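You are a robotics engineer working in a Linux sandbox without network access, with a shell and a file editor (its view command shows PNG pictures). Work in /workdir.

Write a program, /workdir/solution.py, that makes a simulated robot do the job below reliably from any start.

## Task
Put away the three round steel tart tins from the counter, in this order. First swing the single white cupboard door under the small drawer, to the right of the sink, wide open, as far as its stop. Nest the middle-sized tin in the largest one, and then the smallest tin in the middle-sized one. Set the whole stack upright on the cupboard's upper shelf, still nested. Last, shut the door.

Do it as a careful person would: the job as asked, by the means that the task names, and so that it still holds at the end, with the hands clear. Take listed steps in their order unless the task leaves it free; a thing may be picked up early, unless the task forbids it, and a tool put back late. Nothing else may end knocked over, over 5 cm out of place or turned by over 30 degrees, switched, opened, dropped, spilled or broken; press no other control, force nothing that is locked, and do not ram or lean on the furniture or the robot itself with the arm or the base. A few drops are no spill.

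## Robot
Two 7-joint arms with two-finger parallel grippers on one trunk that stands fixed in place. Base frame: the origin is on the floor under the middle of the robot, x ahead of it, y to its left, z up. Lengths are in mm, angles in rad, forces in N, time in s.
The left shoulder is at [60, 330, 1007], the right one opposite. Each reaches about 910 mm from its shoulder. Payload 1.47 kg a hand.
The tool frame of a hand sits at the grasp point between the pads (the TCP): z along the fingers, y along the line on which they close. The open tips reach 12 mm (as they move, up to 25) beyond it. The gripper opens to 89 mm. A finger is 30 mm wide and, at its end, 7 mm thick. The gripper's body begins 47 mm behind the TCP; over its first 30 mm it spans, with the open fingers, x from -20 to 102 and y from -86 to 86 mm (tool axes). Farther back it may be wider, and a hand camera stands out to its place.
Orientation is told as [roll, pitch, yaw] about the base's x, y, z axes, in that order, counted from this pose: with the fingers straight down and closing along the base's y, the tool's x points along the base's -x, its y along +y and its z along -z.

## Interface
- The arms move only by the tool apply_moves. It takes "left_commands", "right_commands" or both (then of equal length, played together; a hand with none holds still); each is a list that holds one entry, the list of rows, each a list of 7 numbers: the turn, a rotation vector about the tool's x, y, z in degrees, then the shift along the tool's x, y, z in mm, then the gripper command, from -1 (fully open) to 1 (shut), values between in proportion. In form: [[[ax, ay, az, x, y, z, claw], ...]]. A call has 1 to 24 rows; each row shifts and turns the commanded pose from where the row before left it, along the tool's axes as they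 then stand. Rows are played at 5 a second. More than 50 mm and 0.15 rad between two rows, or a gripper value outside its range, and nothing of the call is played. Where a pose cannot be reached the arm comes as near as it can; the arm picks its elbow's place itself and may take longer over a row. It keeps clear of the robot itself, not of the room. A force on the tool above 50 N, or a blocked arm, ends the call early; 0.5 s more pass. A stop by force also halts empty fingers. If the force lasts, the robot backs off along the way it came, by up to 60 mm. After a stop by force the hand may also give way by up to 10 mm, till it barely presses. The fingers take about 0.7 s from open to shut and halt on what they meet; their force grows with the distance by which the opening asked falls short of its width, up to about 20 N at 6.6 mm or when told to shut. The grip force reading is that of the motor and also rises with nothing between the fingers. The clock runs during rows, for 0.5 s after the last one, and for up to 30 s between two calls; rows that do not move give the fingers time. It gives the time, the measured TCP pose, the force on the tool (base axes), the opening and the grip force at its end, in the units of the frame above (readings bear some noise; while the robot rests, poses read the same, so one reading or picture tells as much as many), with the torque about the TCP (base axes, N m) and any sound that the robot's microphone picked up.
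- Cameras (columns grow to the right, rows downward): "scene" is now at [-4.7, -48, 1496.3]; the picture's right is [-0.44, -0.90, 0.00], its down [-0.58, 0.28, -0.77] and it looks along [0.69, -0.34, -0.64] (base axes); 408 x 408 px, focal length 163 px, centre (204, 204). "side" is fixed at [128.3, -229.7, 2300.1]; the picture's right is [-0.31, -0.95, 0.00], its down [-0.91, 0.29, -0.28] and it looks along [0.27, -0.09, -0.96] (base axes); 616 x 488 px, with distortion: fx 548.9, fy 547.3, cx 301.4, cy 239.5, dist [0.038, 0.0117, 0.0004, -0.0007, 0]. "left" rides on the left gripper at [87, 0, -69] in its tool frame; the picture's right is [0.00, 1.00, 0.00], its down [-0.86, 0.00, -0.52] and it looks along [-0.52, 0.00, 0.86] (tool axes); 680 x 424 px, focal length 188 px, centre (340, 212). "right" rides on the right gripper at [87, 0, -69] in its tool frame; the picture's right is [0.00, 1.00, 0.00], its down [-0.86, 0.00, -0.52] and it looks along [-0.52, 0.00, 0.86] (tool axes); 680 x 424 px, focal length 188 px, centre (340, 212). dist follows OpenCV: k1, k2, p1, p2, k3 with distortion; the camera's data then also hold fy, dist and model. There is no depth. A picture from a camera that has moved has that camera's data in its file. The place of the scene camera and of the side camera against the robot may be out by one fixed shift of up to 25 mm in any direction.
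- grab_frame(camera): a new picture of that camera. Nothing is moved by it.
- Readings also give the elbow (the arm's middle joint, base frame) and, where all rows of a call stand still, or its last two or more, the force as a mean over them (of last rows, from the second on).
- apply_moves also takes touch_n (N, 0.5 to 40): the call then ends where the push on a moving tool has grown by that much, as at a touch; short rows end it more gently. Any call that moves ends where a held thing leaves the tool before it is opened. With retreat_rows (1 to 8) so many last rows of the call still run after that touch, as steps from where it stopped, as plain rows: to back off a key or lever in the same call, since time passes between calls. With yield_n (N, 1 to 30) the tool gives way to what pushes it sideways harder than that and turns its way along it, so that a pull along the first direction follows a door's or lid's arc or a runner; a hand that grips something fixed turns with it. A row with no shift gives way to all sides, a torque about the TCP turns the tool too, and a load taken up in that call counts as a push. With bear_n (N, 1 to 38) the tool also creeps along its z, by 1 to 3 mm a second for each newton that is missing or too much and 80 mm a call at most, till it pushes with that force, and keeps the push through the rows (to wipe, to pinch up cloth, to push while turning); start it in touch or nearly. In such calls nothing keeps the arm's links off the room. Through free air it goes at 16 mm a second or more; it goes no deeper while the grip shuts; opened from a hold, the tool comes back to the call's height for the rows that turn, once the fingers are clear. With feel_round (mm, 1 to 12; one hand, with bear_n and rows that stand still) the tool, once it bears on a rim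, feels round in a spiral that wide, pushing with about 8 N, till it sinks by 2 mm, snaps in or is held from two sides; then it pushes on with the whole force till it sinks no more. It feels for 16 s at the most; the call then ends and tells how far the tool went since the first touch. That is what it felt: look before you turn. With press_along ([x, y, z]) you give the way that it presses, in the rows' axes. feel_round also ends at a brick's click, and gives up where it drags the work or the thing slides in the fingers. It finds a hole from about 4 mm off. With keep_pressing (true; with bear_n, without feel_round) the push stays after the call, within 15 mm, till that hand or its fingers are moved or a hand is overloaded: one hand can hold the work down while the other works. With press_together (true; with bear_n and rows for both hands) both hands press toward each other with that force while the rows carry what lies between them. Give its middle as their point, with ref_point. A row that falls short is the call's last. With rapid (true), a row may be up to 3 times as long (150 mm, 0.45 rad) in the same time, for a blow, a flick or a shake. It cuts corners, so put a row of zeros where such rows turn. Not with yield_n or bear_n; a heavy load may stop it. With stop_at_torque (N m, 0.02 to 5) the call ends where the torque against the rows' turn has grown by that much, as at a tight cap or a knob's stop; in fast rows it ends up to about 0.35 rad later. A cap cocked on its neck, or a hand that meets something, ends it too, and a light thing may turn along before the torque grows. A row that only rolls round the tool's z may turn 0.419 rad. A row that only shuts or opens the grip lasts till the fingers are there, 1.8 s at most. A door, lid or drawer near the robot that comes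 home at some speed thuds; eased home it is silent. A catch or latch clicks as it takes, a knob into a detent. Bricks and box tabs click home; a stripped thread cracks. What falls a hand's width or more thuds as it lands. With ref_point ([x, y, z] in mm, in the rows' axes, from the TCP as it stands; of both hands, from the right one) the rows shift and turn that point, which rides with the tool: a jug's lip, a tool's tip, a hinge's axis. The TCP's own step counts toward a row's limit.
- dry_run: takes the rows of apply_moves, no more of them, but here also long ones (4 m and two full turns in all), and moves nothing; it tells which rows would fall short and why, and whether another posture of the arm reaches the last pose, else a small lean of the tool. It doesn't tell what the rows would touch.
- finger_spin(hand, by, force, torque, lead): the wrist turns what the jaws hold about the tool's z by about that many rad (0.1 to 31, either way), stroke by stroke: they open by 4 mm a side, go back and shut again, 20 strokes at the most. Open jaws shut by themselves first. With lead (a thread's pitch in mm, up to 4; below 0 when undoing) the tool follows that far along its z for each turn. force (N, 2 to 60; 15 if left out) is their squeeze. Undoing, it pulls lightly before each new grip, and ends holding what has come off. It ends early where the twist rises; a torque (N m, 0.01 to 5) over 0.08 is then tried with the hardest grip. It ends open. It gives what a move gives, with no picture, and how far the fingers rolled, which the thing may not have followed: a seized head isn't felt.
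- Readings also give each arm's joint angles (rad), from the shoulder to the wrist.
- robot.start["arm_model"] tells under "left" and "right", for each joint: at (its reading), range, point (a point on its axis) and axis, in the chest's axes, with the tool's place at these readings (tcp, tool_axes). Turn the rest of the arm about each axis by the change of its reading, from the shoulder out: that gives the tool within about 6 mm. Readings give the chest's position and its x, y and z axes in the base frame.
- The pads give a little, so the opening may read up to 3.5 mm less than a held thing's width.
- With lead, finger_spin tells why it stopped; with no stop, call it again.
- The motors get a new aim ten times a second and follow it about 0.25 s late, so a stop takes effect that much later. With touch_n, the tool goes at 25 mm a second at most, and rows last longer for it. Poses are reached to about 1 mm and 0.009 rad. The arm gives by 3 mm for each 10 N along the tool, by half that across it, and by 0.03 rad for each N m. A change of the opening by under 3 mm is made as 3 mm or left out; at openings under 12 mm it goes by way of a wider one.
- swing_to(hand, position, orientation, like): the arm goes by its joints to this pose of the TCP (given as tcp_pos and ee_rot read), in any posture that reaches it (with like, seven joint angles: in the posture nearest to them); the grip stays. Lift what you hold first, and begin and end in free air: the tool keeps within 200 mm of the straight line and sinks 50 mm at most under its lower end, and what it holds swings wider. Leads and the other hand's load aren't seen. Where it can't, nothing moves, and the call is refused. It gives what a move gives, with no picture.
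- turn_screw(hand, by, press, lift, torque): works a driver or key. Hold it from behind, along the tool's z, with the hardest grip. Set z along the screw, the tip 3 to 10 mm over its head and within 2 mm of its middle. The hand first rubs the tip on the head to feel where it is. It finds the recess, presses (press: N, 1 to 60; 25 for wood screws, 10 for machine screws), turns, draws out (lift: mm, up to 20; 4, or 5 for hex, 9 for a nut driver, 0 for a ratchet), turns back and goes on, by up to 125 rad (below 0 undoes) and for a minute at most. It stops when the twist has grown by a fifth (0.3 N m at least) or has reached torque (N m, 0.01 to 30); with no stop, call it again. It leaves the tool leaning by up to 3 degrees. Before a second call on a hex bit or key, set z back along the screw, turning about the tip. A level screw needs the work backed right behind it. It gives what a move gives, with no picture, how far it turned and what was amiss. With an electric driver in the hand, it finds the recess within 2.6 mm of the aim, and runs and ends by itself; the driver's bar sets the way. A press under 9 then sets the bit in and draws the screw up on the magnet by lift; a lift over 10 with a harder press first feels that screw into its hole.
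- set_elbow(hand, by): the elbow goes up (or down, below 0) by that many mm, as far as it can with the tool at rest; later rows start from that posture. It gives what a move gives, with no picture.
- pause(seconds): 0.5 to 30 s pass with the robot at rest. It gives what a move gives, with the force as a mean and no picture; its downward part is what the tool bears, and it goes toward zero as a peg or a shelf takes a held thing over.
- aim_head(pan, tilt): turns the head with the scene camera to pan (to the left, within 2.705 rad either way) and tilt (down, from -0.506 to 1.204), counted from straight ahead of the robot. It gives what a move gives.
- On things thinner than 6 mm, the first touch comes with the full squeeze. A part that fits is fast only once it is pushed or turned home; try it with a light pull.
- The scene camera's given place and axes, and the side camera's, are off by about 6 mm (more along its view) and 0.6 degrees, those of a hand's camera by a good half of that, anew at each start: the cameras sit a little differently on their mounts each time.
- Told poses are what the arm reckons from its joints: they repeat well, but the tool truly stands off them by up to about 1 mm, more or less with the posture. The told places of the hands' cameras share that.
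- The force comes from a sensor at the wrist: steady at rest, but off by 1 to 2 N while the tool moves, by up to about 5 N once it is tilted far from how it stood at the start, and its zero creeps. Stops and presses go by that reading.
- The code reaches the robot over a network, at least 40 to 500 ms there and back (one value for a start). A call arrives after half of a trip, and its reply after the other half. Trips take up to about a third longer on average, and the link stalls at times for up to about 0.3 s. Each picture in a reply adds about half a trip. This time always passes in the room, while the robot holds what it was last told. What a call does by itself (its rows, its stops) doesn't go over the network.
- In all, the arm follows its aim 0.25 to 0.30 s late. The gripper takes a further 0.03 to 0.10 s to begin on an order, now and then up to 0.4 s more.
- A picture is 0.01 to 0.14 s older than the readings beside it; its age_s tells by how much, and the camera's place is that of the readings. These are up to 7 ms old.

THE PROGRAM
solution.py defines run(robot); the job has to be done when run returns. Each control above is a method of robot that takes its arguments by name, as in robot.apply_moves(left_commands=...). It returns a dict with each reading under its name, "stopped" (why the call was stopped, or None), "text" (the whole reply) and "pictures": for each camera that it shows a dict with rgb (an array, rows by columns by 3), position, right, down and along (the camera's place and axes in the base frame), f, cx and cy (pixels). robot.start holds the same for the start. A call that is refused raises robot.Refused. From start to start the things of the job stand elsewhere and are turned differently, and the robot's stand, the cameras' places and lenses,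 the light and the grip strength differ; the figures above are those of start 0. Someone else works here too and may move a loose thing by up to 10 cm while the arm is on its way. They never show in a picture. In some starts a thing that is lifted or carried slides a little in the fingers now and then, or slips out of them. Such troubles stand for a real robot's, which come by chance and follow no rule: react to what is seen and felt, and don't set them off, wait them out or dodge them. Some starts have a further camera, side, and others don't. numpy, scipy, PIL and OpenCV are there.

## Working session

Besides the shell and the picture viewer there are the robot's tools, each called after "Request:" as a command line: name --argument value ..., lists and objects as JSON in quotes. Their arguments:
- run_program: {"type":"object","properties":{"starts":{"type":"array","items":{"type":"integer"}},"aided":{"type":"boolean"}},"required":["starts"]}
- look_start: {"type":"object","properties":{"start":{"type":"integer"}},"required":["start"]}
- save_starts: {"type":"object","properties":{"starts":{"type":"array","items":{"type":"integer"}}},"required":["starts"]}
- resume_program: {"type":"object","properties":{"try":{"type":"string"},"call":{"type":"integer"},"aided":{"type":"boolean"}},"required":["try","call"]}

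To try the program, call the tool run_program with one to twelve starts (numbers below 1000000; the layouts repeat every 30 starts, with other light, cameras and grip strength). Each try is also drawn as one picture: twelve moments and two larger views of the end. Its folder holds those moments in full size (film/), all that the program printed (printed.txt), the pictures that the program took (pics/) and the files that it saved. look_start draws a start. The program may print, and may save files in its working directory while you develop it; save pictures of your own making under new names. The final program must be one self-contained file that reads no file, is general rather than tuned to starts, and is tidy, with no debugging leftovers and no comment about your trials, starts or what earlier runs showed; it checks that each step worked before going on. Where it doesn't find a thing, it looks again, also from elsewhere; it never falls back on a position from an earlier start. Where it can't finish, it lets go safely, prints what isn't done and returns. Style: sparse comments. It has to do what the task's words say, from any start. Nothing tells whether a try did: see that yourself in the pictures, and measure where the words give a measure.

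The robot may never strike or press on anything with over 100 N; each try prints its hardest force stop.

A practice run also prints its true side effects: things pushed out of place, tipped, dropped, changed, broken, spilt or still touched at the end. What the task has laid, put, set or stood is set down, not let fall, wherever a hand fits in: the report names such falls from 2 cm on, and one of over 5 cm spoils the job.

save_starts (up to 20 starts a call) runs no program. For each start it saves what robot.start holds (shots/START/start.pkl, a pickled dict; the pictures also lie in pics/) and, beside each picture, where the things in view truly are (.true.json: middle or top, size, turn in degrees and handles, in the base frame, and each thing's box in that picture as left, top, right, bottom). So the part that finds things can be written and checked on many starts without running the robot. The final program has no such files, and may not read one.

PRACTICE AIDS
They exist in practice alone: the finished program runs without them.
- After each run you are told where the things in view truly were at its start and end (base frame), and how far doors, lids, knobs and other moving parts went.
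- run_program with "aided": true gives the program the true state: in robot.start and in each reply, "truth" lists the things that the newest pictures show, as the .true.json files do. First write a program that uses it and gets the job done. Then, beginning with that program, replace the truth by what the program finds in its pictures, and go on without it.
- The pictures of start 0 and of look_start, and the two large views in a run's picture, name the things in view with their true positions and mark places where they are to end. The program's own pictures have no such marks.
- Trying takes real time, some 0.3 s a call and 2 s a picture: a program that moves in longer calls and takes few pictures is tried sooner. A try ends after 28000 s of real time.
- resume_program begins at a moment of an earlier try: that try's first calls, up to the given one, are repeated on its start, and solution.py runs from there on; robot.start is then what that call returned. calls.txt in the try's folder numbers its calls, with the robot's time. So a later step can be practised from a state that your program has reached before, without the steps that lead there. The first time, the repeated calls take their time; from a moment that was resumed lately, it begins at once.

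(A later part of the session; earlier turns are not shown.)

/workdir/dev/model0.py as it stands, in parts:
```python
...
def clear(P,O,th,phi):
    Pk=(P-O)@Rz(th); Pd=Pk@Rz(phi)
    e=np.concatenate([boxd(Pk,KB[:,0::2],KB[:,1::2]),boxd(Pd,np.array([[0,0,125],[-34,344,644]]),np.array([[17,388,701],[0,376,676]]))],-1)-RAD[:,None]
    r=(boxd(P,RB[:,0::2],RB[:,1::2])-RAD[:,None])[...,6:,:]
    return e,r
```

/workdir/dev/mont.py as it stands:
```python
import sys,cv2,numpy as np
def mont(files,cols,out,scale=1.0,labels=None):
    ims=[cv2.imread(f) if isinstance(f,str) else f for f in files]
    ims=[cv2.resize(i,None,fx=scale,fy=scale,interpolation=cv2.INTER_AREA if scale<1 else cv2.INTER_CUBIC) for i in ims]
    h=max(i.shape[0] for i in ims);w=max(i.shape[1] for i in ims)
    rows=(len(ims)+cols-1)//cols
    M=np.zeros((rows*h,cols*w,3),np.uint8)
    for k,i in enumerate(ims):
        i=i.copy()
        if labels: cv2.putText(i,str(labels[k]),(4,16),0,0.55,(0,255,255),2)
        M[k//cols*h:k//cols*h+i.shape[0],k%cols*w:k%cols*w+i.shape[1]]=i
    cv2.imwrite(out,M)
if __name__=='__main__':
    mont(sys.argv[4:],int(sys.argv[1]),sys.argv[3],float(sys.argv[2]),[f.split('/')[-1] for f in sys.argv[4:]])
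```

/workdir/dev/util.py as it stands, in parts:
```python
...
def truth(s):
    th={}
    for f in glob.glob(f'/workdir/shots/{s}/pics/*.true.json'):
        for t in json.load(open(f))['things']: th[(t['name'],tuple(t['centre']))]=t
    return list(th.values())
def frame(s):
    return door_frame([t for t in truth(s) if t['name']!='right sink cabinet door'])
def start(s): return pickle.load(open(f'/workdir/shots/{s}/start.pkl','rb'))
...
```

View /workdir/view/a.png

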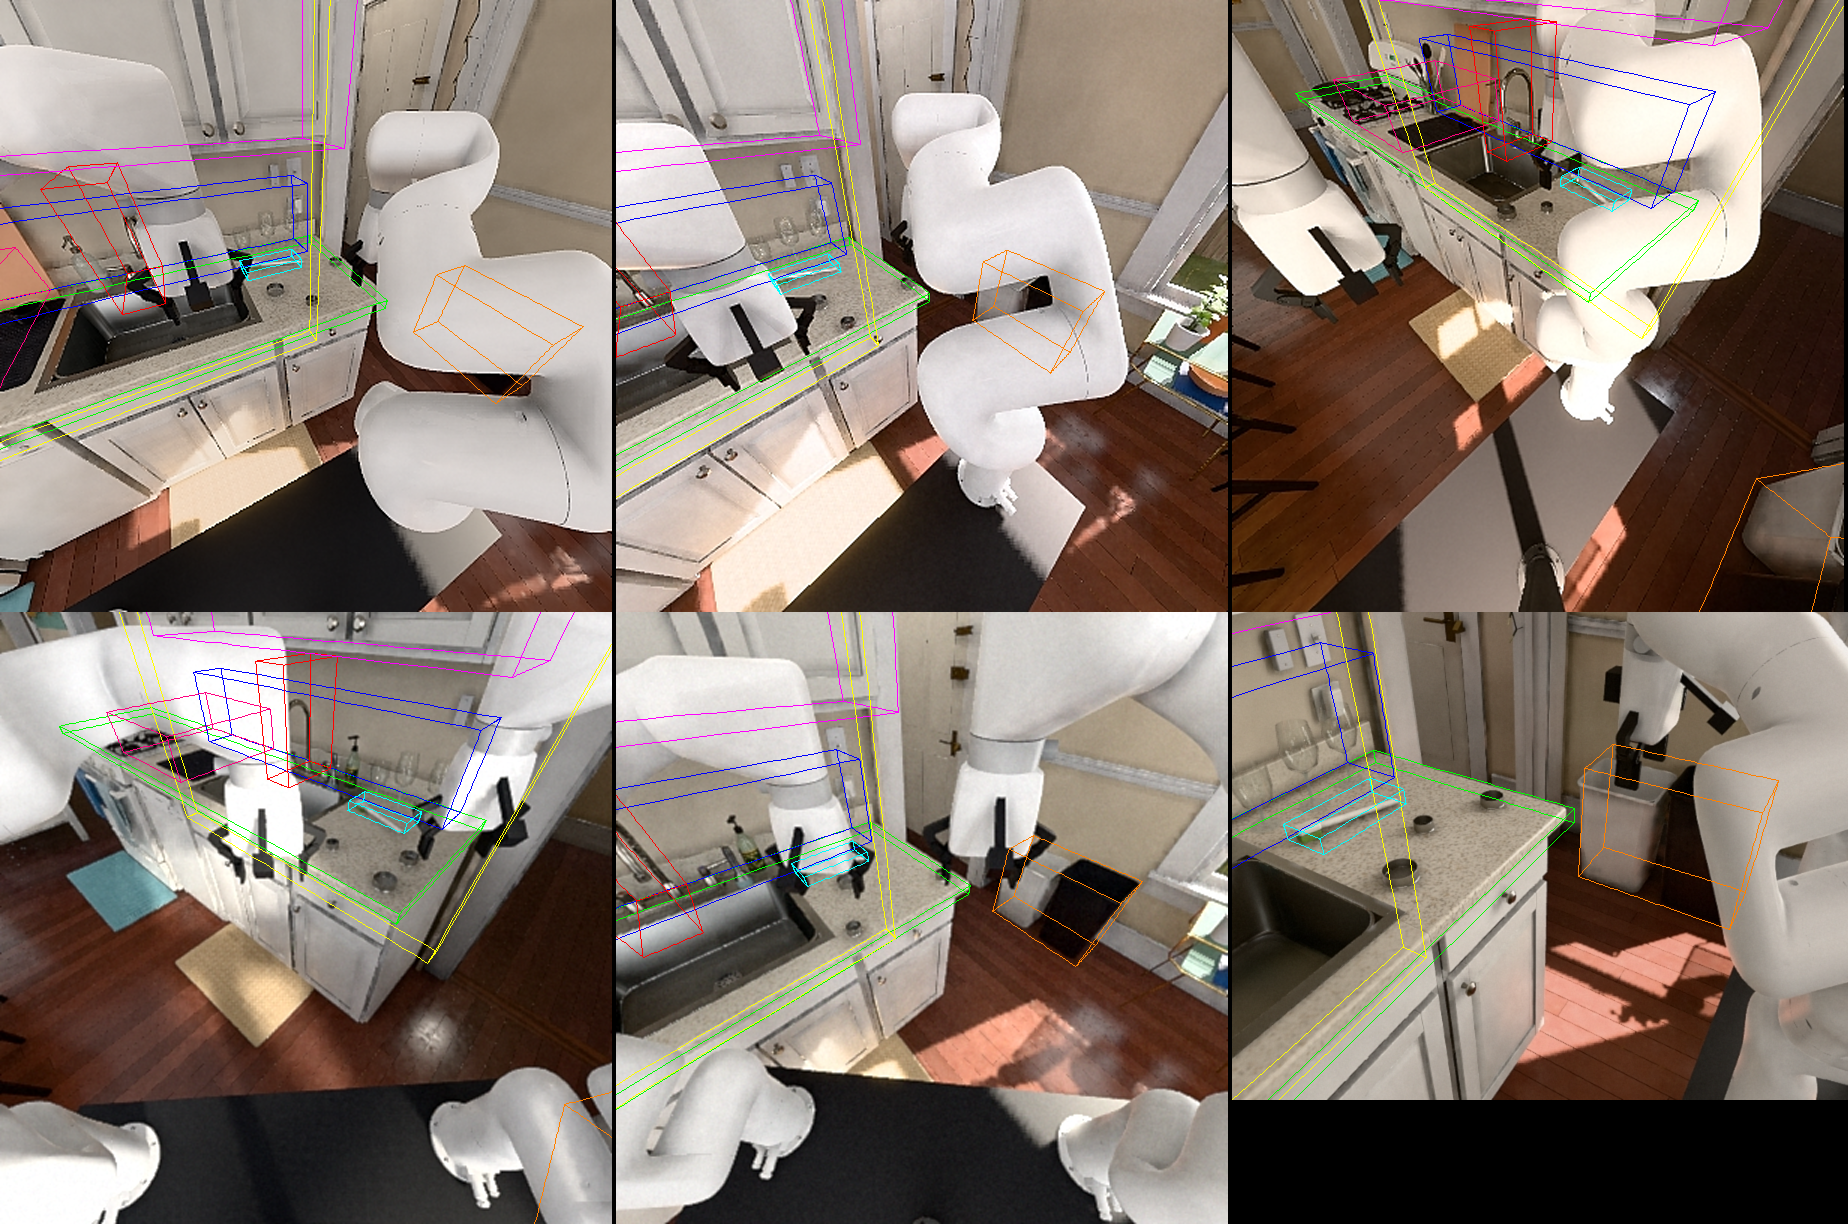

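```bash
cd /workdir; mkdir -p src; cat > src/a_head.py <<'E'
"""Open the cupboard, nest the three tart tins, shelve the stack, shut the cupboard.

Lengths are in mm. All planning is done in the cupboard's frame, which is found from the
pictures: origin on the floor under the door's hinge, x into the cupboard, y from the hinge
towards the knob, z up.
"""
from collections import namedtuple

import cv2
import numpy as np
from scipy import ndimage, optimize
from scipy.sparse.csgraph import dijkstra
from scipy.spatial.transform import Rotation

HANDS = ('left', 'right')
UP = np.array([0.0, 0.0, 1.0])

# The furniture's measures.
COUNTER_Z, COUNTER_FRONT, COUNTER_END = 915.0, -42.0, -38.0
SINK_FRONT, SINK_END = 32.0, 448.0
SHELF_Z, SHELF_FRONT = 420.0, 38.0
DOOR_THICK, DOOR_WIDE, DOOR_TOP, DOOR_STOP = 17.0, 388.0, 701.0, np.radians(105)
KNOB, KNOB_WIDE = np.array([-23.0, 360.0, 660.0]), 32.0
FURNITURE = {
    'counter': (COUNTER_FRONT, 610, COUNTER_END, 2500, 872, COUNTER_Z),
    'shelf': (SHELF_FRONT, 610, 0, 392, 400, SHELF_Z),
    'drawer': (0, 610, -20, 400, 695, 880),
    'drawer knob': (-34, 0, 178, 214, 760, 796),
    'sink unit': (0, 610, 392, 2500, 0, 880),
    'sink knobs': (-36, 0, 730, 850, 640, 685),
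    'end panel': (17, 610, -20, 0, 0, 880),
    'brush': (325, 425, 150, 400, 915, 955),
    'glasses': (440, 610, 60, 2500, 915, 1230),
    'tap': (310, 610, 720, 860, 915, 1330),
    'stove': (-90, 610, 1150, 2500, 0, 1020),
    'wall cupboards': (255, 610, -10, 2500, 1370, 2400),
    'wall': (600, 900, -2000, 2500, 0, 2400),
    'bins': (-2000, 900, -2000, -860, 0, 2400),
    'chairs': (-3000, -1200, -2000, 2500, 0, 1000),
}
DOOR = {
    'door': (0, DOOR_THICK, 0, DOOR_WIDE, 125, DOOR_TOP),
    'knob': (-32, 0, 344, 376, 644, 676),
}
TINS = {'large': 34.0, 'middle': 28.0, 'small': 22.0}
TIN_HIGH = 22.0


class Trouble(Exception):
    pass


def turn(axis, angle):
    angle = np.asarray(angle, float)
    i, j = (axis + 1) % 3, (axis + 2) % 3
    R = np.zeros(angle.shape + (3, 3))
    R[..., axis, axis] = 1
    R[..., i, i] = R[..., j, j] = np.cos(angle)
    R[..., j, i] = np.sin(angle)
    R[..., i, j] = -np.sin(angle)
    return R


def apply(R, v):
    return (R @ np.asarray(v, float)[..., None])[..., 0]


def vec(*parts):
    return np.stack(np.broadcast_arrays(*parts), -1).astype(float)


def pointing(heading, tilt):
    """Tool axes with the fingers `tilt` from straight down, leaning along `heading`, camera on top."""
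    return turn(2, heading) @ turn(1, -np.asarray(tilt)) @ np.diag([1.0, -1.0, -1.0])


E
cat > src/b_plan.py <<'E'
# ---------------------------------------------------------------- the arms and their room

LINKS = [(0, 0, 0), (0, -1, 0), (0, 1, 293), (52.5, 1, 0), (77.5, 1, 342.5), (0, 1, 0), (76, -1, 97)]
FLANGE_TO_TCP = 150.0
SHOULDER = {'left': np.array([60.0, 330, 1007]), 'right': np.array([60.0, -330, 1007])}
JOINT_SIGN = {'left': np.array([-1.0, 1, -1, -1, -1, 1, -1]), 'right': np.array([1.0, 1, 1, -1, 1, 1, 1])}
JOINT_ZERO = np.array([0, 0, 0, np.pi, 0, 0, 0])
JOINT_LOW = np.array([-3.05, -2.02, -3.05, -0.05, -3.05, -1.65, -3.05])
JOINT_HIGH = np.array([3.05, 2.06, 3.05, 3.15, 3.05, 3.10, 3.05])
JOINT_SPARE = np.array([0.15, 0.05, 0.15, 0.12, 0.15, 0.15, 0.15])
JOINT_WEIGHT = np.array([1.0, 1.0, 0.8, 0.8, 0.5, 0.5, 0.3])
STRETCHED = 0.4
FULL_OPEN, FINGER_HALF = 89.0, 15.0
CAMERA = np.array([87.0, 0, -69])
BODY = [(-150, 162, -458, 458, 680, 740), (-145, -85, -30, 30, 740, 1500), (-110, 50, -90, 90, 1420, 1580),
        (-80, 80, -80, 80, 0, 700), (10, 110, 280, 380, 740, 1055), (10, 110, -380, -280, 740, 1055)]

# Balls that cover an arm: link, middle in the link's frame, radius.
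ARM_BALLS = [
    (1, 0, 0, 85, 52), (1, 0, -55, 85, 48), (1, 0, -110, 82, 50), (1, 0, -115, 35, 50), (1, 0, -160, 0, 50),
    (2, 0, 0, -70, 48), (2, 20, 0, -30, 48), (2, 52, 15, 0, 50), (2, 52, -28, 0, 50), (2, 52, -70, 0, 50),
    (3, 0, 0, 70, 50), (3, 40, -40, 72, 48), (3, 77, -85, 70, 48), (3, 77, -88, 35, 46), (3, 77, -90, 0, 46),
    (3, 77, -125, 0, 46), (3, 77, -160, 0, 46),
    (4, 0, 0, -150, 46), (4, 0, 8, -115, 45), (4, 0, 18, -78, 46), (4, 0, 48, -62, 42), (4, 0, 15, -40, 44),
    (4, 0, 52, -10, 46), (4, 0, 18, 0, 46), (4, 0, -18, 0, 46),
    (5, 40, 0, 6, 48), (5, 76, 0, 0, 45), (5, 76, 35, 0, 44), (5, 76, 70, 0, 42),
    (6, 0, 0, 5, 41), (6, 0, 20, 42, 40), (6, 0, -20, 42, 40), (6, -20, 0, 58, 34), (6, 0, 28, 76, 32),
    (6, 0, -28, 76, 32), (6, 88, 0, 74, 22), (6, 58, 0, 54, 16)]
FOREARM, WRIST, FINGERS = 11, 22, len(ARM_BALLS) + 4

Plan = namedtuple('Plan', 'hand u q P R cost slack')
Move = namedtuple('Move', 'path low high opening touch prefer anchor load', defaults=((), None, 0, None))


def tip_reach(opening):
    """How far the fingertips lie beyond the TCP."""
    return np.sqrt(55.0 ** 2 - (opening / 2 - 9.0) ** 2) - 30.0


def cover(opening, load=None):
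    tip, half = FLANGE_TO_TCP + tip_reach(opening), opening / 2
    balls = ARM_BALLS + [(6, 0, s * (half + y), tip - z, r) for y, z, r in ((21, 70, 21), (10, 42, 17)) for s in (1, -1)]
    balls += [(6, x, s * (half + 3), tip - z, 8) for z in (22, 8) for x in (7, -7) for s in (1, -1)]
    if load:
        balls += [(6, 0, 0, tip - 10, load)]
    return np.array(balls, float)


def box_distance(points, boxes):
    boxes = np.asarray(boxes, np.float32)
    points = points.astype(np.float32)
    gaps = [np.abs(points[..., k, None] - (boxes[:, 2 * k] + boxes[:, 2 * k + 1]) / 2)
            - (boxes[:, 2 * k + 1] - boxes[:, 2 * k]) / 2 for k in range(3)]
    outside = np.sqrt(sum(np.maximum(g, 0) ** 2 for g in gaps))
    return outside + np.minimum(np.maximum(np.maximum(gaps[0], gaps[1]), gaps[2]), 0)


def ball_distance(a, radius_a, b, radius_b):
    square = (a * a).sum(-1)[..., None] + (b * b).sum(-1)[..., None, :] - 2 * a @ np.swapaxes(b, -1, -2)
    return (np.sqrt(np.maximum(square, 0)) - radius_a[:, None] - radius_b).min((-1, -2))


class Room:
    """Where everything stands, and which arm motions are clear."""

    def __init__(self):
        self.origin, self.heading = np.zeros(3), 0.0
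        self.door = 0.0
        self.tins = {}
        self.joints = {}
        self.random = np.random.default_rng(0)

    @property
    def axes(self):
        return turn(2, self.heading)

    def from_base(self, points):
        return (np.asarray(points, float) - self.origin) @ self.axes

    def to_base(self, points):
        return np.asarray(points, float) @ self.axes.T + self.origin

    def links(self, hand, q):
        angles = np.asarray(q, float) * JOINT_SIGN[hand] + JOINT_ZERO
        shape = angles.shape[:-1] + (3,)
        x, y, z = (np.broadcast_to(a, shape) for a in self.axes)
        p = np.broadcast_to(self.from_base(SHOULDER[hand]), shape)
        places, frames = [], []
        for j, (offset, twist, length) in enumerate(LINKS):
            if twist:
                y, z = twist * z, -twist * y
            p = p + offset * x + length * z
            c, s = np.cos(angles[..., j, None]), np.sin(angles[..., j, None])
            x, y = c * x + s * y, c * y - s * x
            places.append(p)
            frames.append(np.stack([x, y, z], -1))
        return np.stack(places, -2), np.stack(frames, -3)

    def tool(self, hand, q):
        p, R = self.links(hand, q)
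        return p[..., 6, :] + FLANGE_TO_TCP * R[..., 6, :, 2], R[..., 6, :, :]

    def solve(self, hand, q, P, R, steps):
        """Least joint motion towards a tool pose, as the robot's own controller makes it."""
        for _ in range(steps):
            p, frames = self.links(hand, q)
            tcp = p[..., 6, :] + FLANGE_TO_TCP * frames[..., 6, :, 2]
            spin = np.cross(frames[..., 6, :, :], R, axis=-2).sum(-1) / 2
            error = np.concatenate([(P - tcp) / 400, spin], -1)
            axes = frames[..., 2] * JOINT_SIGN[hand][:, None]
            Jt = np.concatenate([np.cross(axes, tcp[..., None, :] - p) / 400, axes], -1)
            damping = (1e-5 + 0.05 * (error ** 2).sum(-1))[..., None, None] * np.eye(6)
            dq = (Jt @ np.linalg.solve(np.swapaxes(Jt, -1, -2) @ Jt + damping, error[..., None]))[..., 0]
            q = np.clip(q + dq / np.maximum(1, np.abs(dq).max(-1, keepdims=True) / 0.6), JOINT_LOW, JOINT_HIGH)
        return q

    def balls(self, hand, q, table):
        p, R = self.links(hand, q)
        link = table[:, 0].astype(int)
        return p[..., link, :] + (R[..., link, :, :] * table[:, None, 1:4]).sum(-1)

    def clearance(self, hand, q, opening, door=None, touch=(), load=None):
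        """Spare room, in mm, to the furniture, the door, the tins and the robot itself.

        The fingers and their load may touch the things named in `touch`.
        """
        table = cover(opening, load)
        C, radius = self.balls(hand, q, table), table[:, 4]

        def spare(names, distance, margin):
            margins = np.full((len(table), len(names)), margin, np.float32) + radius[:, None].astype(np.float32)
            margins[FINGERS:, [n in touch for n in names]] = -1000
            return (distance - margins).min((-1, -2))

        gaps = [spare(FURNITURE, box_distance(C, list(FURNITURE.values())), 7)]
        gaps.append(spare(DOOR, box_distance(C @ turn(2, self.door if door is None else door), list(DOOR.values())), 7))
        if self.tins:
            feet = np.array(list(self.tins.values()))
            across = np.linalg.norm(C[..., None, :2] - feet[:, :2], axis=-1) - [TINS[n] for n in self.tins]
            above = C[..., None, 2] - feet[:, 2] - TIN_HIGH
            gaps.append(spare(self.tins, np.hypot(np.maximum(across, 0), np.maximum(above, 0)), 3))
        body = box_distance(self.to_base(C[..., FOREARM:, :]), BODY) - radius[FOREARM:, None]
        other, idle = HANDS[hand == 'left'], cover(FULL_OPEN)
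        gaps.append(np.minimum(body.min((-1, -2)) - 25,
                               ball_distance(C, radius, self.balls(other, self.joints[other], idle), idle[:, 4]) - 40))
        gaps.append(ball_distance(C[..., WRIST:, :], radius[WRIST:], C[..., :5, :], radius[:5]) - 20)
        gaps.append(ball_distance(C[..., 35:36, :], radius[35:36], C[..., 15:20, :], radius[15:20]) - 10)
        return np.stack(gaps, -1)

    def seeds(self, hand, targets):
        n = len(targets)
        offset = self.to_base(targets) - SHOULDER[hand]
        q = self.random.uniform([-0.8, -0.6, -1.0, 0.7, -2.6, -1.0, -2.6], [0.8, 1.8, 1.0, 2.6, 2.6, 1.8, 2.6], (n, 7))
        q[:, 0] += np.arctan2(offset[:, 1], offset[:, 0]) * JOINT_SIGN[hand][0]
        q[:n // 8] = self.joints[hand]
        return np.clip(q, JOINT_LOW, JOINT_HIGH)

    def judge(self, hand, move, u, seeds, anchor, steps):
        """Follow the paths of the choices `u` from the postures `seeds`, and rate them."""
        P, R, door = move.path(u)
        n, m = P.shape[:2]
        anchor %= m
        q = np.empty((n, m, 7))
        q[:, anchor] = self.solve(hand, seeds, P[:, anchor], R[:, anchor], steps)
        for k in [*range(anchor + 1, m), *range(anchor - 1, -1, -1)]:
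            q[:, k] = self.solve(hand, q[:, k - np.sign(k - anchor)], P[:, k], R[:, k], 3)
        p, axes = self.tool(hand, q)
        miss = (np.linalg.norm(p - P, axis=-1) + 100 * np.linalg.norm(axes - R, axis=(-1, -2))).max(1)
        limits = np.minimum(q - JOINT_LOW, JOINT_HIGH - q) - JOINT_SPARE
        jump = np.abs(np.diff(q, axis=1)).max((1, 2), initial=0)
        slack = np.stack([200 * limits.min((1, 2)), 200 * (q[..., 3].min(1) - STRETCHED - 0.05), 200 * (0.45 - jump),
                          100 * (1.5 - np.abs(q[..., 2]).max(1)), np.where(miss < 1.5, 100, -miss)], -1)
        cost = (np.maximum(1 - slack / 35, 0) ** 2).sum(1) + (np.maximum(-slack, 0) / 5 + 5 * (slack < 0)).sum(1)
        cost += 0.12 * np.linalg.norm((q[:, 0] - self.joints[hand]) * JOINT_WEIGHT, axis=1)
        if move.prefer:
            cost += move.prefer(u)
        keep = np.argsort(cost)[:max(1, min(n, 2500 // m))]
        door = None if door is None else np.broadcast_to(door, (n, m))[keep]
        gaps = self.clearance(hand, q[keep], move.opening, door, move.touch, move.load).min(1)
        cost = cost[keep] + (2 * np.maximum(1 - gaps / 30, 0) ** 2 + np.maximum(-gaps, 0) / 5 + 5 * (gaps < 0)).sum(1)
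        slack = np.minimum(slack[keep].min(1), gaps.min(1))
        return [Plan(hand, u[i], q[i], P[i], R[i], c, s) for i, c, s in zip(keep, cost, slack)]

    def search(self, hand, move, effort=1):
        """The best choice of a move's free values and of the arm's posture."""
        low, high = np.array(move.low, float), np.array(move.high, float)
        u = self.random.uniform(low, high, (300 * effort, len(low)))
        plans = self.judge(hand, move, u, self.seeds(hand, move.path(u)[0][:, move.anchor]), move.anchor, 25)
        for spread in np.geomspace(0.2, 0.025, 3 + 3 * effort):
            plans = sorted(plans, key=lambda p: p.cost)[:max(3, int(120 * spread))]
            if plans[0].slack < -250:
                break
            parents = [plans[i] for i in self.random.integers(len(plans), size=100)]
            u = np.array([p.u for p in parents])
            u = np.clip(u + spread * (high - low) * self.random.normal(size=u.shape) * (self.random.random(u.shape) < 0.6), low, high)
            q = np.array([p.q[move.anchor] for p in parents])
            plans += self.judge(hand, move, u, q + 2 * spread * self.random.normal(size=q.shape), move.anchor, 10)
        return min(plans, key=lambda p: p.cost)

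    def best(self, move, hands=HANDS, effort=1):
        for effort in (effort, 2 * effort + 1):
            plans = [p for p in (self.search(hand, move, effort) for hand in hands) if p.slack >= 0]
            if plans:
                return min(plans, key=lambda p: p.cost)
        return None

    def redo(self, plan, move, first=0):
        """The same choices for a corrected move, from the arm's present posture at its pose `first`."""
        return self.judge(plan.hand, move, plan.u[None], self.joints[plan.hand][None], first, 10)[0]

    def route(self, hand, goal, opening):
        """Postures that lead through free air from the present one to `goal`."""
        ends = np.array([self.joints[hand], goal])
        end_gaps = self.clearance(hand, ends, opening)

        def free(q, wanted):
            away = np.linalg.norm((q[:, None] - ends) * JOINT_WEIGHT, axis=-1)
            needed = np.minimum(wanted, (end_gaps - 3 + 40 * away[..., None]).min(1))
            return (self.clearance(hand, q, opening) >= needed).all(-1)

        for wanted, count in ((25, 0), (25, 150), (15, 400), (5, 800), (0, 1500)):
            middles = ends[0] + self.random.uniform(0, 1, (count, 1)).round(1) * (ends[1] - ends[0])
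            nodes = middles + self.random.normal(size=(count, 7)) * self.random.uniform(0.1, 0.7, (count, 1))
            nodes = nodes[((nodes > JOINT_LOW + JOINT_SPARE) & (nodes < JOINT_HIGH - JOINT_SPARE)).all(1)
                          & (nodes[:, 3] > STRETCHED + 0.1) & (np.abs(nodes[:, 2]) < 1.4)]
            nodes = np.vstack([ends, nodes[free(nodes, wanted + 5)]])
            length = np.linalg.norm((nodes[:, None] - nodes) * JOINT_WEIGHT, axis=-1)
            graph, known = length + 0.2, set()
            for _ in range(400):
                before = dijkstra(graph, indices=0, return_predecessors=True)[1]
                if before[1] < 0:
                    break
                chain = [1]
                while chain[0]:
                    chain.insert(0, before[chain[0]])
                for a, b in zip(chain, chain[1:]):
                    if (a, b) not in known:
                        if not free(np.linspace(nodes[a], nodes[b], int(length[a, b] / 0.025) + 2), wanted).all():
                            graph[a, b] = graph[b, a] = 0
                            break
                        known.add((a, b))
                else:
                    return nodes[chain]
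        raise Trouble(f'the {hand} arm found no clear way')


E
cat > src/c_moves.py <<'E'
# ---------------------------------------------------------------- the moves of the job
# A move maps rows of free values to tool paths: places, axes and the door's angle along the way.

KNOB_OPENING, PULL_STEPS, SHOVE_STEPS = 62.0, 8, 12
HOVER, CARRY_HIGH = 60.0, 42.0


def between(keys, counts):
    """Points along straight legs through `keys`; each leg has its count of steps."""
    keys = np.broadcast_arrays(*keys)
    legs = [a + (b - a) * (k + 1) / n for a, b, n in zip(keys, keys[1:], counts) for k in range(n)]
    return np.stack([keys[0]] + legs, 1)


def view_move(place, target):
    """Put the hand's camera near `place`, with `target` well in its picture."""
    def path(u):
        camera = place + u[:, :3]
        sight = target - camera
        elevation = np.arctan2(np.hypot(sight[:, 0], sight[:, 1]), -sight[:, 2])
        R = pointing(np.arctan2(sight[:, 1], sight[:, 0]), elevation + u[:, 3])
        return (camera - apply(R, CAMERA))[:, None], R[:, None], None
    return Move(path, [-60, -60, -30, 0.5], [60, 60, 30, 0.9], FULL_OPEN)


def pull_move(knob):
    """Come up to the knob, take it, draw the door part way open and back off."""
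    def path(u):
        tilt, roll, angle = u.T
        R = turn(0, roll) @ pointing(0, tilt)
        corner = tip_reach(KNOB_WIDE) * R[:, 0, 2] + FINGER_HALF * np.abs(R[:, 0, 0])
        along = (corner + KNOB[0] + 4) / R[:, 0, 2]
        back = between([along + 75, along, along, along + 50], (3, PULL_STEPS, 2))
        door = between([0.0, 0.0, angle, angle], (3, PULL_STEPS, 2))
        swing = turn(2, door)
        return apply(swing, knob - back[..., None] * R[:, None, :, 2]), swing @ R[:, None], door
    return Move(path, [0.75, -2.2, 0.7], [1.75, 2.2, 1.0], KNOB_OPENING, ('door', 'knob'),
                lambda u: 0.1 * u[:, 1] ** 2 + 0.5 * (1.0 - u[:, 2]))


def shove_point(R, radius, height, side, gap):
    """The TCP, in the door's frame, with the shut fingertips `gap` off its inner (1) or outer (-1) face."""
    tip = tip_reach(0) * R[..., 2]
    bulge = FINGER_HALF * np.abs(R[..., 0, 0]) + 7 * np.abs(R[..., 0, 1])
    return vec(DOOR_THICK * (side > 0) + side * (bulge + gap), radius, height) - tip


def shove_move(start, end):
    """Push the door from one angle to another with the shut fingertips."""
    side = 1 if end > start else -1
    counts = (2, 1, SHOVE_STEPS, 1, 2)

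    def path(u):
        radius, height = u[:, 0, None], u[:, 1, None]
        first, last = u[:, 2:5], u[:, 2:5] + u[:, 5:8]
        lean, slant, roll = np.moveaxis(between([first] * 3 + [last] * 3, counts), -1, 0)
        R = turn(0, slant) @ pointing(np.pi * (side > 0), lean) @ turn(2, roll)
        door = between([[start]] * 3 + [[end]] * 3, counts)
        gap = between([[30.0], [30.0], [0.0], [0.0], [25.0], [25.0]], counts)
        back = between([[70.0], [0.0], [0.0], [0.0], [0.0], [60.0]], counts)
        P = shove_point(R, radius, height, side, gap) - back[..., None] * R[..., 2]
        return apply(turn(2, door), P), turn(2, door) @ R, door
    return Move(path, [200, 580, 0.15, -1.3, -3.3, -1.2, -1.5, -2.2], [360, 678, 1.5, 1.3, 3.3, 1.2, 1.5, 2.2], 0.0,
                ('door',), lambda u: (360 - u[:, 0]) / 150 + 0.1 * (u[:, 5:] ** 2).sum(1)
                + 100 * np.maximum(0.15 - u[:, 2] - u[:, 5], 0))


def grip_offset(name, tilt, depth):
    """The middle of a tin's foot in the tool's axes, with the fingers' lowest corners `depth` under its rim."""
    ahead = np.maximum(FINGER_HALF * (1 - tilt / 0.8), -2)
    corner = np.array([-FINGER_HALF, 0, tip_reach(2 * TINS[name] - 2)])
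    return corner + apply(np.swapaxes(pointing(0, tilt), -1, -2), vec(ahead, 0, depth - TIN_HIGH))


def holding(feet, heading, tilt, offset):
    R = pointing(heading, tilt[:, None])
    return feet - apply(R, offset[:, None]), R, None


def grip_opening(name):
    return min(FULL_OPEN, 2 * TINS[name] + 22)


NEST_DEPTH, STACK_DEPTH, SIGHT_BACK = 13.0, 18.5, 85.0
TRANSFER_COUNTS = (2, 1, 6, 2, 1, 2)
STOW_COUNTS = (2, 1, 6, 5, 6, 5, 1)


def transfer_move(name, source, target, touch, facing):
    """Take a tin from above, bring it low over the counter to within sight of `target`, and on to it."""
    def path(u):
        tilt, first, last = u[:, 0], facing + u[:, 1], facing + u[:, 1] + u[:, 2]
        sight = target - SIGHT_BACK * vec(np.cos(last), np.sin(last), 0)
        lift = CARRY_HIGH * UP
        feet = between([source + HOVER * UP, source, source + lift, sight + lift, target + lift,
                        target + 10 * UP, target + HOVER * UP], TRANSFER_COUNTS)
        heading = between([first] * 3 + [last] * 4, TRANSFER_COUNTS)
        return holding(feet, heading, tilt, grip_offset(name, tilt, NEST_DEPTH))
    return Move(path, [0.2, -1.9, -1.0], [1.05, 1.9, 1.0], grip_opening(name), ('counter', name, *touch),
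                lambda u: 4 * (u[:, 0] - 0.45) ** 2 + 0.2 * u[:, 2] ** 2)


def stow_move(source, facing):
    """Take the stack, carry it upright over the counter's edge and down, and set it on the shelf."""
    def path(u):
        tilt, first, middle, last, deep, across, out, side, low_out, low_side, low = u.T
        first, middle = facing + first, (facing + first + last) / 2 + middle
        edge, spot = vec(out, side, COUNTER_Z + 35), vec(deep, across, SHELF_Z)
        feet = between([source + HOVER * UP, source, source + 35 * UP, edge, vec(out, (side + low_side) / 2, 770),
                        vec(low_out, low_side, low), spot + 14 * UP, spot], STOW_COUNTS)
        heading = between([first] * 3 + [(first + middle) / 2, middle, (middle + 3 * last) / 4, last, last], STOW_COUNTS)
        return holding(feet, heading, tilt, grip_offset('large', tilt, STACK_DEPTH))
    whole = SHELF_FRONT + TINS['large'] + 6
    return Move(path, [0.45, -1.5, -0.7, -0.9, SHELF_FRONT + 20, 75, -260, 60, -180, 75, 460],
                [1.1, 1.5, 0.7, 0.9, 130, 320, -95, 420, -30, 340, 600], FULL_OPEN, ('counter', 'shelf', *TINS),
                lambda u: np.maximum(whole - u[:, 4], 0) / 3 + np.maximum(115 - u[:, 4], 0) / 50 + (u[:, 0] - 0.75) ** 2,
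                -1, TINS['large'] + 2)


def rest_postures(hand):
    """Folded postures over the arm's own shoulder, turned away from the other arm."""
    return np.array([[-away, -0.45, 0, 2.35, 0, 1.2, 0] for away in (0.5, 0.9, 1.3, 1.7, 2.1, 2.5)])


E
cat > dev/build.py <<'E'
import sys,glob
parts=sorted(glob.glob('/workdir/src/*.py'))
txt=''.join(open(p).read() for p in parts)
open('/workdir/dev/core.py','w').write(txt)
extra=''.join('\n\n'+open('/workdir/dev/'+a).read() for a in sys.argv[1:] if a!='-')
if '-' not in sys.argv: open('/workdir/solution.py','w').write(txt+extra)
E
cat > dev/t_plan.py <<'E'
import sys,time
from util import frame,truth,start,np
from core import *
def mk(s):
    r=Room(); r.origin,r.heading=frame(s); d=start(s)
    T=sorted([t for t in truth(s) if 'tart' in t['name']],key=lambda t:-t['size'][0])
    r.tins={n:r.from_base(t['centre'])-11*UP for n,t in zip(TINS,T)}
    r.joints={h:np.array(d[h+'_joint angles']) for h in HANDS}
    for h in HANDS:
        Q=rest_postures(h); r.joints[h]=Q[2]
    return r
def show(p): return 'None' if p is None else '%s c%.1f s%.0f u%s'%(p.hand[0],p.cost,p.slack,p.u.round(2).tolist())
if __name__=='__main__':
  for s in map(int,sys.argv[1:]):
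    r=mk(s); print('== start',s,r.from_base([0,0,0]).round(),np.degrees(r.heading))
    t=time.time(); p=r.best(pull_move(KNOB)); print(' pull',show(p),'%.1fs'%(time.time()-t))
    a=p.u[2] if p else .8
    t=time.time(); p=r.best(shove_move(a,DOOR_STOP)); print(' open',show(p),'%.1fs'%(time.time()-t))
    t=time.time(); p=r.best(shove_move(DOOR_STOP,0)); print(' shut',show(p),'%.1fs'%(time.time()-t))
    r.door=DOOR_STOP
    for n in ('middle','small'):
        t=time.time(); p=r.best(transfer_move(n,r.tins[n][None],r.tins['large'][None],('large',),-r.heading)); print(' '+n,show(p),'%.1fs'%(time.time()-t)); del r.tins[n]
    t=time.time(); p=r.best(stow_move(r.tins['large'][None],-r.heading),effort=2); print(' stow',show(p),'%.1fs'%(time.time()-t),flush=True)
E
./py dev/build.py -; export OMP_NUM_THREADS=1; (./py dev/t_plan.py 0 2 3 6 7 13 > /tmp/o1 2>&1 & ./py dev/t_plan.py 17 18 19 24 27 28 > /tmp/o2 2>&1; wait); cat /tmp/o1 /tmp/o2
```

```text
== start 0 [-550.  608.    0.] 0.0
 pull r c3.1 s4 u[0.87, 0.87, 0.75] 1.8s
 open r c1.9 s12 u[288.24, 591.89, 0.58, -0.54, -3.2, 0.23, 1.39, 0.66] 2.2s
 shut r c1.5 s14 u[278.79, 609.64, 0.72, -0.07, 2.91, 0.13, 0.97, 0.04] 1.4s
 middle r c0.4 s23 u[0.52, -0.53, -0.18] 1.1s
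 small r c0.3 s22 u[0.45, 0.06, 0.01] 1.7s
 stow r c1.0 s18 u[0.77, 0.32, 0.53, 0.29, 117.77, 266.7, -115.88, 293.5, -42.42, 235.87, 471.99] 4.0s
== start 2 [-600. -192.    0.] 0.0
 pull l c3.3 s4 u[0.96, 0.93, 0.98] 1.7s
 open l c0.6 s18 u[360.0, 601.97, 1.06, -1.1, 0.49, 0.94, -0.14, -0.13] 2.3s
 shut l c1.2 s18 u[307.72, 628.63, 0.9, 0.51, 3.09, 0.16, 1.1, -0.03] 2.2s
 middle l c0.2 s23 u[0.45, -0.28, 0.01] 1.7s
 small l c0.3 s22 u[0.46, -0.18, -0.01] 1.7s
 stow None 12.0s
== start 3 [-650.  108.    0.] 0.0
 pull l c2.7 s5 u[0.88, 0.77, 0.96] 1.7s
 open l c0.6 s20 u[359.89, 611.66, 1.3, -0.85, 3.3, -0.19, 1.22, -0.15] 2.3s
 shut r c1.4 s18 u[258.39, 580.95, 0.95, 0.27, -2.98, 0.0, 1.03, -0.53] 2.4s
 middle l c0.6 s23 u[0.6, -0.8, -0.49] 1.8s
 small l c0.5 s22 u[0.59, -0.54, -0.2] 1.7s
 stow l c1.6 s17 u[0.81, -0.31, -0.07, 0.19, 79.31, 261.06, -110.8, 92.82, -126.19, 188.97, 480.99] 4.1s
== start 6 [-600.  258.    0.] 0.0
 pull l c2.9 s5 u[0.88, 0.76, 0.75] 1.8s
 open l c1.0 s18 u[329.55, 582.12, 0.91, -1.18, 0.1, 1.12, -0.36, -0.74] 2.4s
 shut r c1.2 s20 u[276.56, 604.56, 1.29, 0.31, 0.39, -0.2, 1.11, -0.26] 2.3s
 middle r c0.4 s23 u[0.46, 0.66, -0.0] 1.7s
 small r c0.9 s21 u[0.72, 0.65, 0.65] 1.7s
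 stow r c1.4 s18 u[0.66, -0.13, 0.68, -0.22, 90.31, 154.63, -110.94, 420.0, -115.95, 319.73, 522.31] 4.1s
== start 7 [-500.  558.    0.] 45.0
 pull r c3.4 s4 u[1.01, 1.57, 1.0] 1.8s
 open r c0.8 s18 u[343.54, 617.36, 0.99, -0.49, 2.77, -0.04, 0.01, 0.19] 2.3s
 shut r c2.4 s11 u[214.28, 653.14, 0.57, -0.81, 3.16, 1.06, -0.2, -0.88] 2.3s
 middle l c0.4 s23 u[0.52, -0.75, -0.23] 1.8s
 small l c0.3 s22 u[0.45, -1.0, -0.0] 1.8s
 stow l c1.1 s16 u[0.99, 1.11, 0.1, 0.33, 115.14, 279.14, -118.91, 277.17, -167.95, 268.85, 531.05] 4.0s
== start 13 [-600.   58.    0.] 0.0
 pull l c2.7 s5 u[0.87, 0.78, 0.99] 1.8s
 open l c0.7 s18 u[357.04, 580.18, 0.97, -1.07, 0.29, 0.85, -0.47, 0.22] 2.2s
 shut r c1.3 s19 u[246.56, 612.78, 1.15, 0.59, 0.17, -0.13, 0.94, -0.03] 2.2s
 middle l c0.3 s23 u[0.46, -0.17, 0.05] 1.8s
 small l c0.3 s22 u[0.45, -0.43, 0.0] 1.7s
 stow l c1.5 s17 u[0.85, 0.24, -0.12, 0.32, 82.88, 154.71, -108.17, 205.6, -85.51, 179.25, 532.14] 4.1s
== start 17 [-600. -192.    0.] -45.0
 pull r c2.9 s6 u[0.88, 0.69, 0.98] 1.8s
 open l c1.1 s13 u[345.37, 655.43, 0.67, -0.84, -3.05, 0.35, -0.41, -0.79] 2.2s
 shut r c1.8 s10 u[281.2, 608.87, 0.53, 0.67, -3.22, 0.13, -0.46, -0.1] 2.3s
 middle r c0.3 s23 u[0.46, 0.09, -0.01] 1.8s
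 small r c0.6 s22 u[0.6, 0.63, 0.6] 1.7s
 stow r c14.5 s1 u[0.6, 1.04, 0.66, 0.22, 58.0, 193.79, -186.08, 286.04, -178.22, 306.4, 491.49] 4.0s
== start 18 [-550.  -92.    0.] -45.0
 pull l c3.1 s5 u[0.87, 0.66, 0.7] 1.7s
 open l c1.8 s10 u[316.13, 620.02, 0.53, -0.54, -3.07, 1.2, -1.19, -0.31] 2.2s
 shut r c3.1 s6 u[204.45, 635.27, 0.94, 1.02, 1.87, -0.26, 0.56, -0.83] 2.3s
 middle r c0.3 s23 u[0.46, -0.06, 0.01] 1.7s
 small r c0.4 s22 u[0.47, 0.49, -0.03] 1.8s
 stow r c1.8 s16 u[0.92, -1.2, -0.08, 0.1, 83.14, 149.27, -158.86, 149.29, -58.76, 303.14, 501.84] 4.1s
== start 19 [-650.  208.    0.] 0.0
 pull r c2.8 s5 u[0.87, 0.78, 1.0] 1.7s
 open l c0.7 s18 u[360.0, 615.09, 1.22, -0.38, 2.51, 0.66, -0.61, -0.08] 2.4s
 shut r c1.0 s19 u[299.32, 618.19, 1.45, 1.3, 2.44, -0.4, -0.04, 0.35] 2.3s
 middle r c0.4 s23 u[0.52, 0.21, 0.0] 1.7s
 small r c0.4 s22 u[0.46, 0.66, -0.01] 1.8s
 stow l c3.1 s7 u[0.62, -0.05, -0.65, -0.04, 77.97, 290.2, -127.73, 98.25, -59.6, 189.25, 471.46] 4.2s
== start 24 [-500. -192.    0.] -45.0
 pull r c3.0 s5 u[0.88, 0.73, 0.71] 1.8s
 open l c1.8 s10 u[328.19, 634.26, 0.52, -0.49, -3.22, 0.95, -1.19, -0.97] 2.4s
 shut r c2.2 s10 u[231.34, 650.34, 0.95, 1.09, 1.77, -0.37, 0.63, 1.19] 2.3s
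 middle r c0.3 s23 u[0.45, 0.33, 0.01] 1.8s
 small r c0.3 s22 u[0.46, 0.63, -0.01] 1.8s
 stow r c7.9 s1 u[0.67, 0.82, 0.7, 0.05, 71.1, 196.6, -203.32, 341.09, -80.76, 295.39, 483.5] 4.2s
== start 27 [-550. -242.    0.] -90.0
 pull r c4.0 s2 u[1.75, -1.57, 0.7] 1.7s
 open r c1.9 s8 u[328.42, 595.73, 0.47, -0.41, 3.0, 0.66, -0.54, -1.28] 2.4s
 shut None 6.6s
 middle r c0.1 s23 u[0.44, -1.03, 0.01] 1.8s
 small r c0.3 s22 u[0.45, -0.55, 0.01] 1.1s
 stow r c0.9 s17 u[0.79, -0.8, -0.54, 0.31, 123.37, 258.97, -126.03, 145.65, -100.43, 154.84, 510.1] 2.4s
== start 28 [-650.  108.    0.] 0.0
 pull r c3.7 s4 u[1.04, 1.57, 1.0] 1.7s
 open l c0.7 s19 u[358.59, 598.58, 1.0, -1.24, 0.29, 1.06, -0.53, -0.4] 2.3s
 shut r c1.4 s18 u[258.39, 580.95, 0.95, 0.27, -2.98, 0.0, 1.03, -0.53] 2.4s
 middle l c1.0 s21 u[0.77, -0.4, 0.06] 1.7s
 small l c0.9 s20 u[0.76, -0.11, -0.11] 1.7s
 stow l c1.7 s17 u[0.86, -0.13, -0.65, 0.18, 82.2, 270.2, -95.0, 60.0, -138.69, 157.13, 478.27] 4.1s
```

```bash
cd /workdir; cat > /tmp/ed.py <<'E'
import re
p='/workdir/src/c_moves.py'; s=open(p).read()
a=s.index('def stow_move'); b=s.index('def rest_postures')
s=s[:a]+'''def lift_move(source, tilt, facing):
    """Take the stack from above and lift it just clear of the counter."""
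    def path(u):
        feet = between([source + HOVER * UP, source, source + 35 * UP], (2, 1))
        tilts = np.full(len(u), tilt)
        return holding(feet, facing + u, tilts, grip_offset('large', tilts, STACK_DEPTH))
    return Move(path, [-1.9], [1.9], FULL_OPEN, ('counter', *TINS), anchor=1)


def shelve_move(tilts):
    """Bring the stack down on to the shelf; the way back is the same."""
    def path(u):
        tilt, heading, deep, across, out, side, high = u.T
        spot = vec(deep, across, SHELF_Z)
        feet = between([spot + vec(-out, side, high), spot + 14 * UP, spot], (3, 1))
        return holding(feet, heading[:, None], tilt, grip_offset('large', tilt, STACK_DEPTH))
    whole = SHELF_FRONT + TINS['large'] + 6
    return Move(path, [tilts[0], -0.9, SHELF_FRONT + 20, 75, 60, -60, 25], [tilts[1], 0.9, 130, 320, 110, 60, 90],
                FULL_OPEN, ('shelf',),
                lambda u: np.maximum(whole - u[:, 2], 0) / 3 + np.maximum(115 - u[:, 2], 0) / 40 + 2 * (u[:, 0] - 0.75) ** 2,
                -1, TINS['large'] + 2)


'''+s[b:]
s=s.replace("STOW_COUNTS = (2, 1, 6, 5, 6, 5, 1)\n","")
open(p,'w').write(s)
p='/workdir/src/b_plan.py'; s=open(p).read()
a=s.index('    def route(')
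s=s[:a]+'''    def level(self, hand, q, upright):
        """The postures nearest to `q` in which the tool's direction `upright` points up, and the lean that is left."""
        P, R = self.tool(hand, q)
        up = R @ upright
        axis = np.cross(up, UP)
        axis *= (np.arccos(up[:, 2].clip(-1, 1)) / (np.linalg.norm(axis, axis=1) + 1e-9))[:, None]
        q = self.solve(hand, q, P, Rotation.from_rotvec(axis).as_matrix() @ R, 3)
        return q, np.arccos((self.tool(hand, q)[1] @ upright)[:, 2].clip(-1, 1))

    def route(self, hand, goal, opening, start=None, load=None, upright=None):
        """Postures that lead through free air to `goal`; a load is kept upright on the way."""
        ends = np.array([self.joints[hand] if start is None else start, goal])
        end_gaps = self.clearance(hand, ends, opening, load=load)

        def check(q, wanted):
            good = True
            if upright is not None and len(q):
                q, lean = self.level(hand, q, upright)
                good = lean < 0.08
            away = np.linalg.norm((q[:, None] - ends) * JOINT_WEIGHT, axis=-1)
            needed = np.minimum(wanted, (end_gaps - 3 + 30 * away[..., None]).min(1))
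            good &= (self.clearance(hand, q, opening, load=load) >= needed).all(-1)
            return q, good

        def leg(a, b, wanted):
            q, good = check(np.linspace(a, b, int(np.linalg.norm((b - a) * JOINT_WEIGHT) / 0.025) + 2), wanted)
            if not good.all() or np.abs(np.diff(q, axis=0)).max() > 0.15:
                return None
            steps = int(np.abs(np.diff(q, axis=0)).sum(0).max() / (0.8 if upright is None else 0.25)) + 1
            return list(q[np.linspace(0, len(q) - 1, steps + 1).round().astype(int)[1:-1]]) + [b]

        for wanted, count in ((25, 0), (25, 200), (15, 500), (5, 1000), (0, 2000)):
            middles = ends[0] + self.random.uniform(-0.1, 1.1, (count, 1)).clip(0, 1) * (ends[1] - ends[0])
            nodes = middles + self.random.normal(size=(count, 7)) * self.random.uniform(0.05, 0.7, (count, 1))
            nodes, good = check(nodes, wanted + 5)
            good &= ((nodes > JOINT_LOW + JOINT_SPARE) & (nodes < JOINT_HIGH - JOINT_SPARE)).all(1)
            nodes = np.vstack([ends, nodes[good & (nodes[:, 3] > STRETCHED + 0.1) & (np.abs(nodes[:, 2]) < 1.4)]])
            length = np.linalg.norm((nodes[:, None] - nodes) * JOINT_WEIGHT, axis=-1)
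            graph, legs = length + 0.2, {}
            for attempt in range(150):
                before = dijkstra(graph + graph ** 2 * attempt / 10, indices=0, return_predecessors=True)[1]
                if before[1] < 0:
                    break
                chain = [1]
                while chain[0]:
                    chain.insert(0, before[chain[0]])
                for a, b in zip(chain, chain[1:]):
                    if (a, b) not in legs:
                        legs[a, b] = leg(nodes[a], nodes[b], wanted)
                    if legs[a, b] is None:
                        graph[a, b] = graph[b, a] = 0
                        break
                else:
                    return [q for pair in zip(chain, chain[1:]) for q in legs[pair]]
        raise Trouble(f'the {hand} arm found no clear way')


'''
s=s.replace("    def search(self, hand, move, effort=1):","    def search(self, hand, move, effort=1, near=None):")
s=s.replace("def judge(self, hand, move, u, seeds, anchor, steps):","def judge(self, hand, move, u, seeds, anchor, steps, near=None):")
s=s.replace("(q[:, 0] - self.joints[hand]) * JOINT_WEIGHT, axis=1)","(q[:, 0] - self.joints[hand]) * JOINT_WEIGHT, axis=1)\n        if near is not None:\n            cost += 0.4 * np.linalg.norm(q[:, -1] - near, axis=1)")
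s=s.replace("move.anchor, 25)","move.anchor, 25, near)").replace("move.anchor, 10)\n        return min","move.anchor, 10, near)\n        return min")
open(p,'w').write(s)
E
python3 /tmp/ed.py; cat > dev/t_stow.py <<'E'
from t_plan import *
for s in map(int,sys.argv[1:]):
    r=mk(s); r.door=DOOR_STOP; src=r.tins['large']; r.tins={}
    t=time.time(); p=r.best(shelve_move((0.45,1.1)),effort=3); print(s,'shelve',show(p),p.q[-1].round(2),'%.1fs'%(time.time()-t))
    t=time.time(); l=r.search(p.hand,lift_move(src[None],p.u[0],-r.heading),near=p.q[0]); print('   lift',show(l),'%.1fs'%(time.time()-t))
    if l.slack<0: continue
    t=time.time()
    try:
        w=r.route(p.hand,p.q[0],68,start=l.q[-1],load=36,upright=l.R[-1].T@UP); w=np.array(w)
        print('   route',len(w),'%.1fs'%(time.time()-t),r.clearance(p.hand,w,68,load=36).min(1).round().astype(int).tolist(),flush=True)
    except Trouble as e: print('   ',e,'%.1fs'%(time.time()-t))
E
./py dev/build.py -; export OMP_NUM_THREADS=1; (./py dev/t_stow.py 0 2 3 6 7 13 1 22 > /tmp/o1 2>&1 & ./py dev/t_stow.py 17 18 19 24 27 28 29 > /tmp/o2 2>&1; wait); cat /tmp/o1 /tmp/o2
```

```text
Traceback (most recent call last):
  File "/workdir/dev/t_stow.py", line 4, in <module>
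    t=time.time(); p=r.best(shelve_move((0.45,1.1)),effort=3); print(s,'shelve',show(p),p.q[-1].round(2),'%.1fs'%(time.time()-t))
                     ~~~~~~^^^^^^^^^^^^^^^^^^^^^^^^^^^^^^^^^^
  File "/workdir/dev/core.py", line 280, in best
    plans = [p for p in (self.search(hand, move, effort) for hand in hands) if p.slack >= 0]
                        ^^^^^^^^^^^^^^^^^^^^^^^^^^^^^^^^^^^^^^^^^^^^^^^^^^^
  File "/workdir/dev/core.py", line 280, in <genexpr>
    plans = [p for p in (self.search(hand, move, effort) for hand in hands) if p.slack >= 0]
                         ~~~~~~~~~~~^^^^^^^^^^^^^^^^^^^^
  File "/workdir/dev/core.py", line 266, in search
    plans = self.judge(hand, move, u, self.seeds(hand, move.path(u)[0][:, move.anchor]), move.anchor, 25, near)
  File "/workdir/dev/core.py", line 240, in judge
    q[:, anchor] = self.solve(hand, seeds, P[:, anchor], R[:, anchor], steps)
                                                         ~^^^^^^^^^^^
IndexError: index 4 is out of bounds for axis 1 with size 1
Traceback (most recent call last):
  File "/workdir/dev/t_stow.py", line 4, in <module>
    t=time.time(); p=r.best(shelve_move((0.45,1.1)),effort=3); print(s,'shelve',show(p),p.q[-1].round(2),'%.1fs'%(time.time()-t))
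                     ~~~~~~^^^^^^^^^^^^^^^^^^^^^^^^^^^^^^^^^^
  File "/workdir/dev/core.py", line 280, in best
    plans = [p for p in (self.search(hand, move, effort) for hand in hands) if p.slack >= 0]
                        ^^^^^^^^^^^^^^^^^^^^^^^^^^^^^^^^^^^^^^^^^^^^^^^^^^^
  File "/workdir/dev/core.py", line 280, in <genexpr>
    plans = [p for p in (self.search(hand, move, effort) for hand in hands) if p.slack >= 0]
                         ~~~~~~~~~~~^^^^^^^^^^^^^^^^^^^^
  File "/workdir/dev/core.py", line 266, in search
    plans = self.judge(hand, move, u, self.seeds(hand, move.path(u)[0][:, move.anchor]), move.anchor, 25, near)
  File "/workdir/dev/core.py", line 240, in judge
    q[:, anchor] = self.solve(hand, seeds, P[:, anchor], R[:, anchor], steps)
                                                         ~^^^^^^^^^^^
IndexError: index 4 is out of bounds for axis 1 with size 1
```

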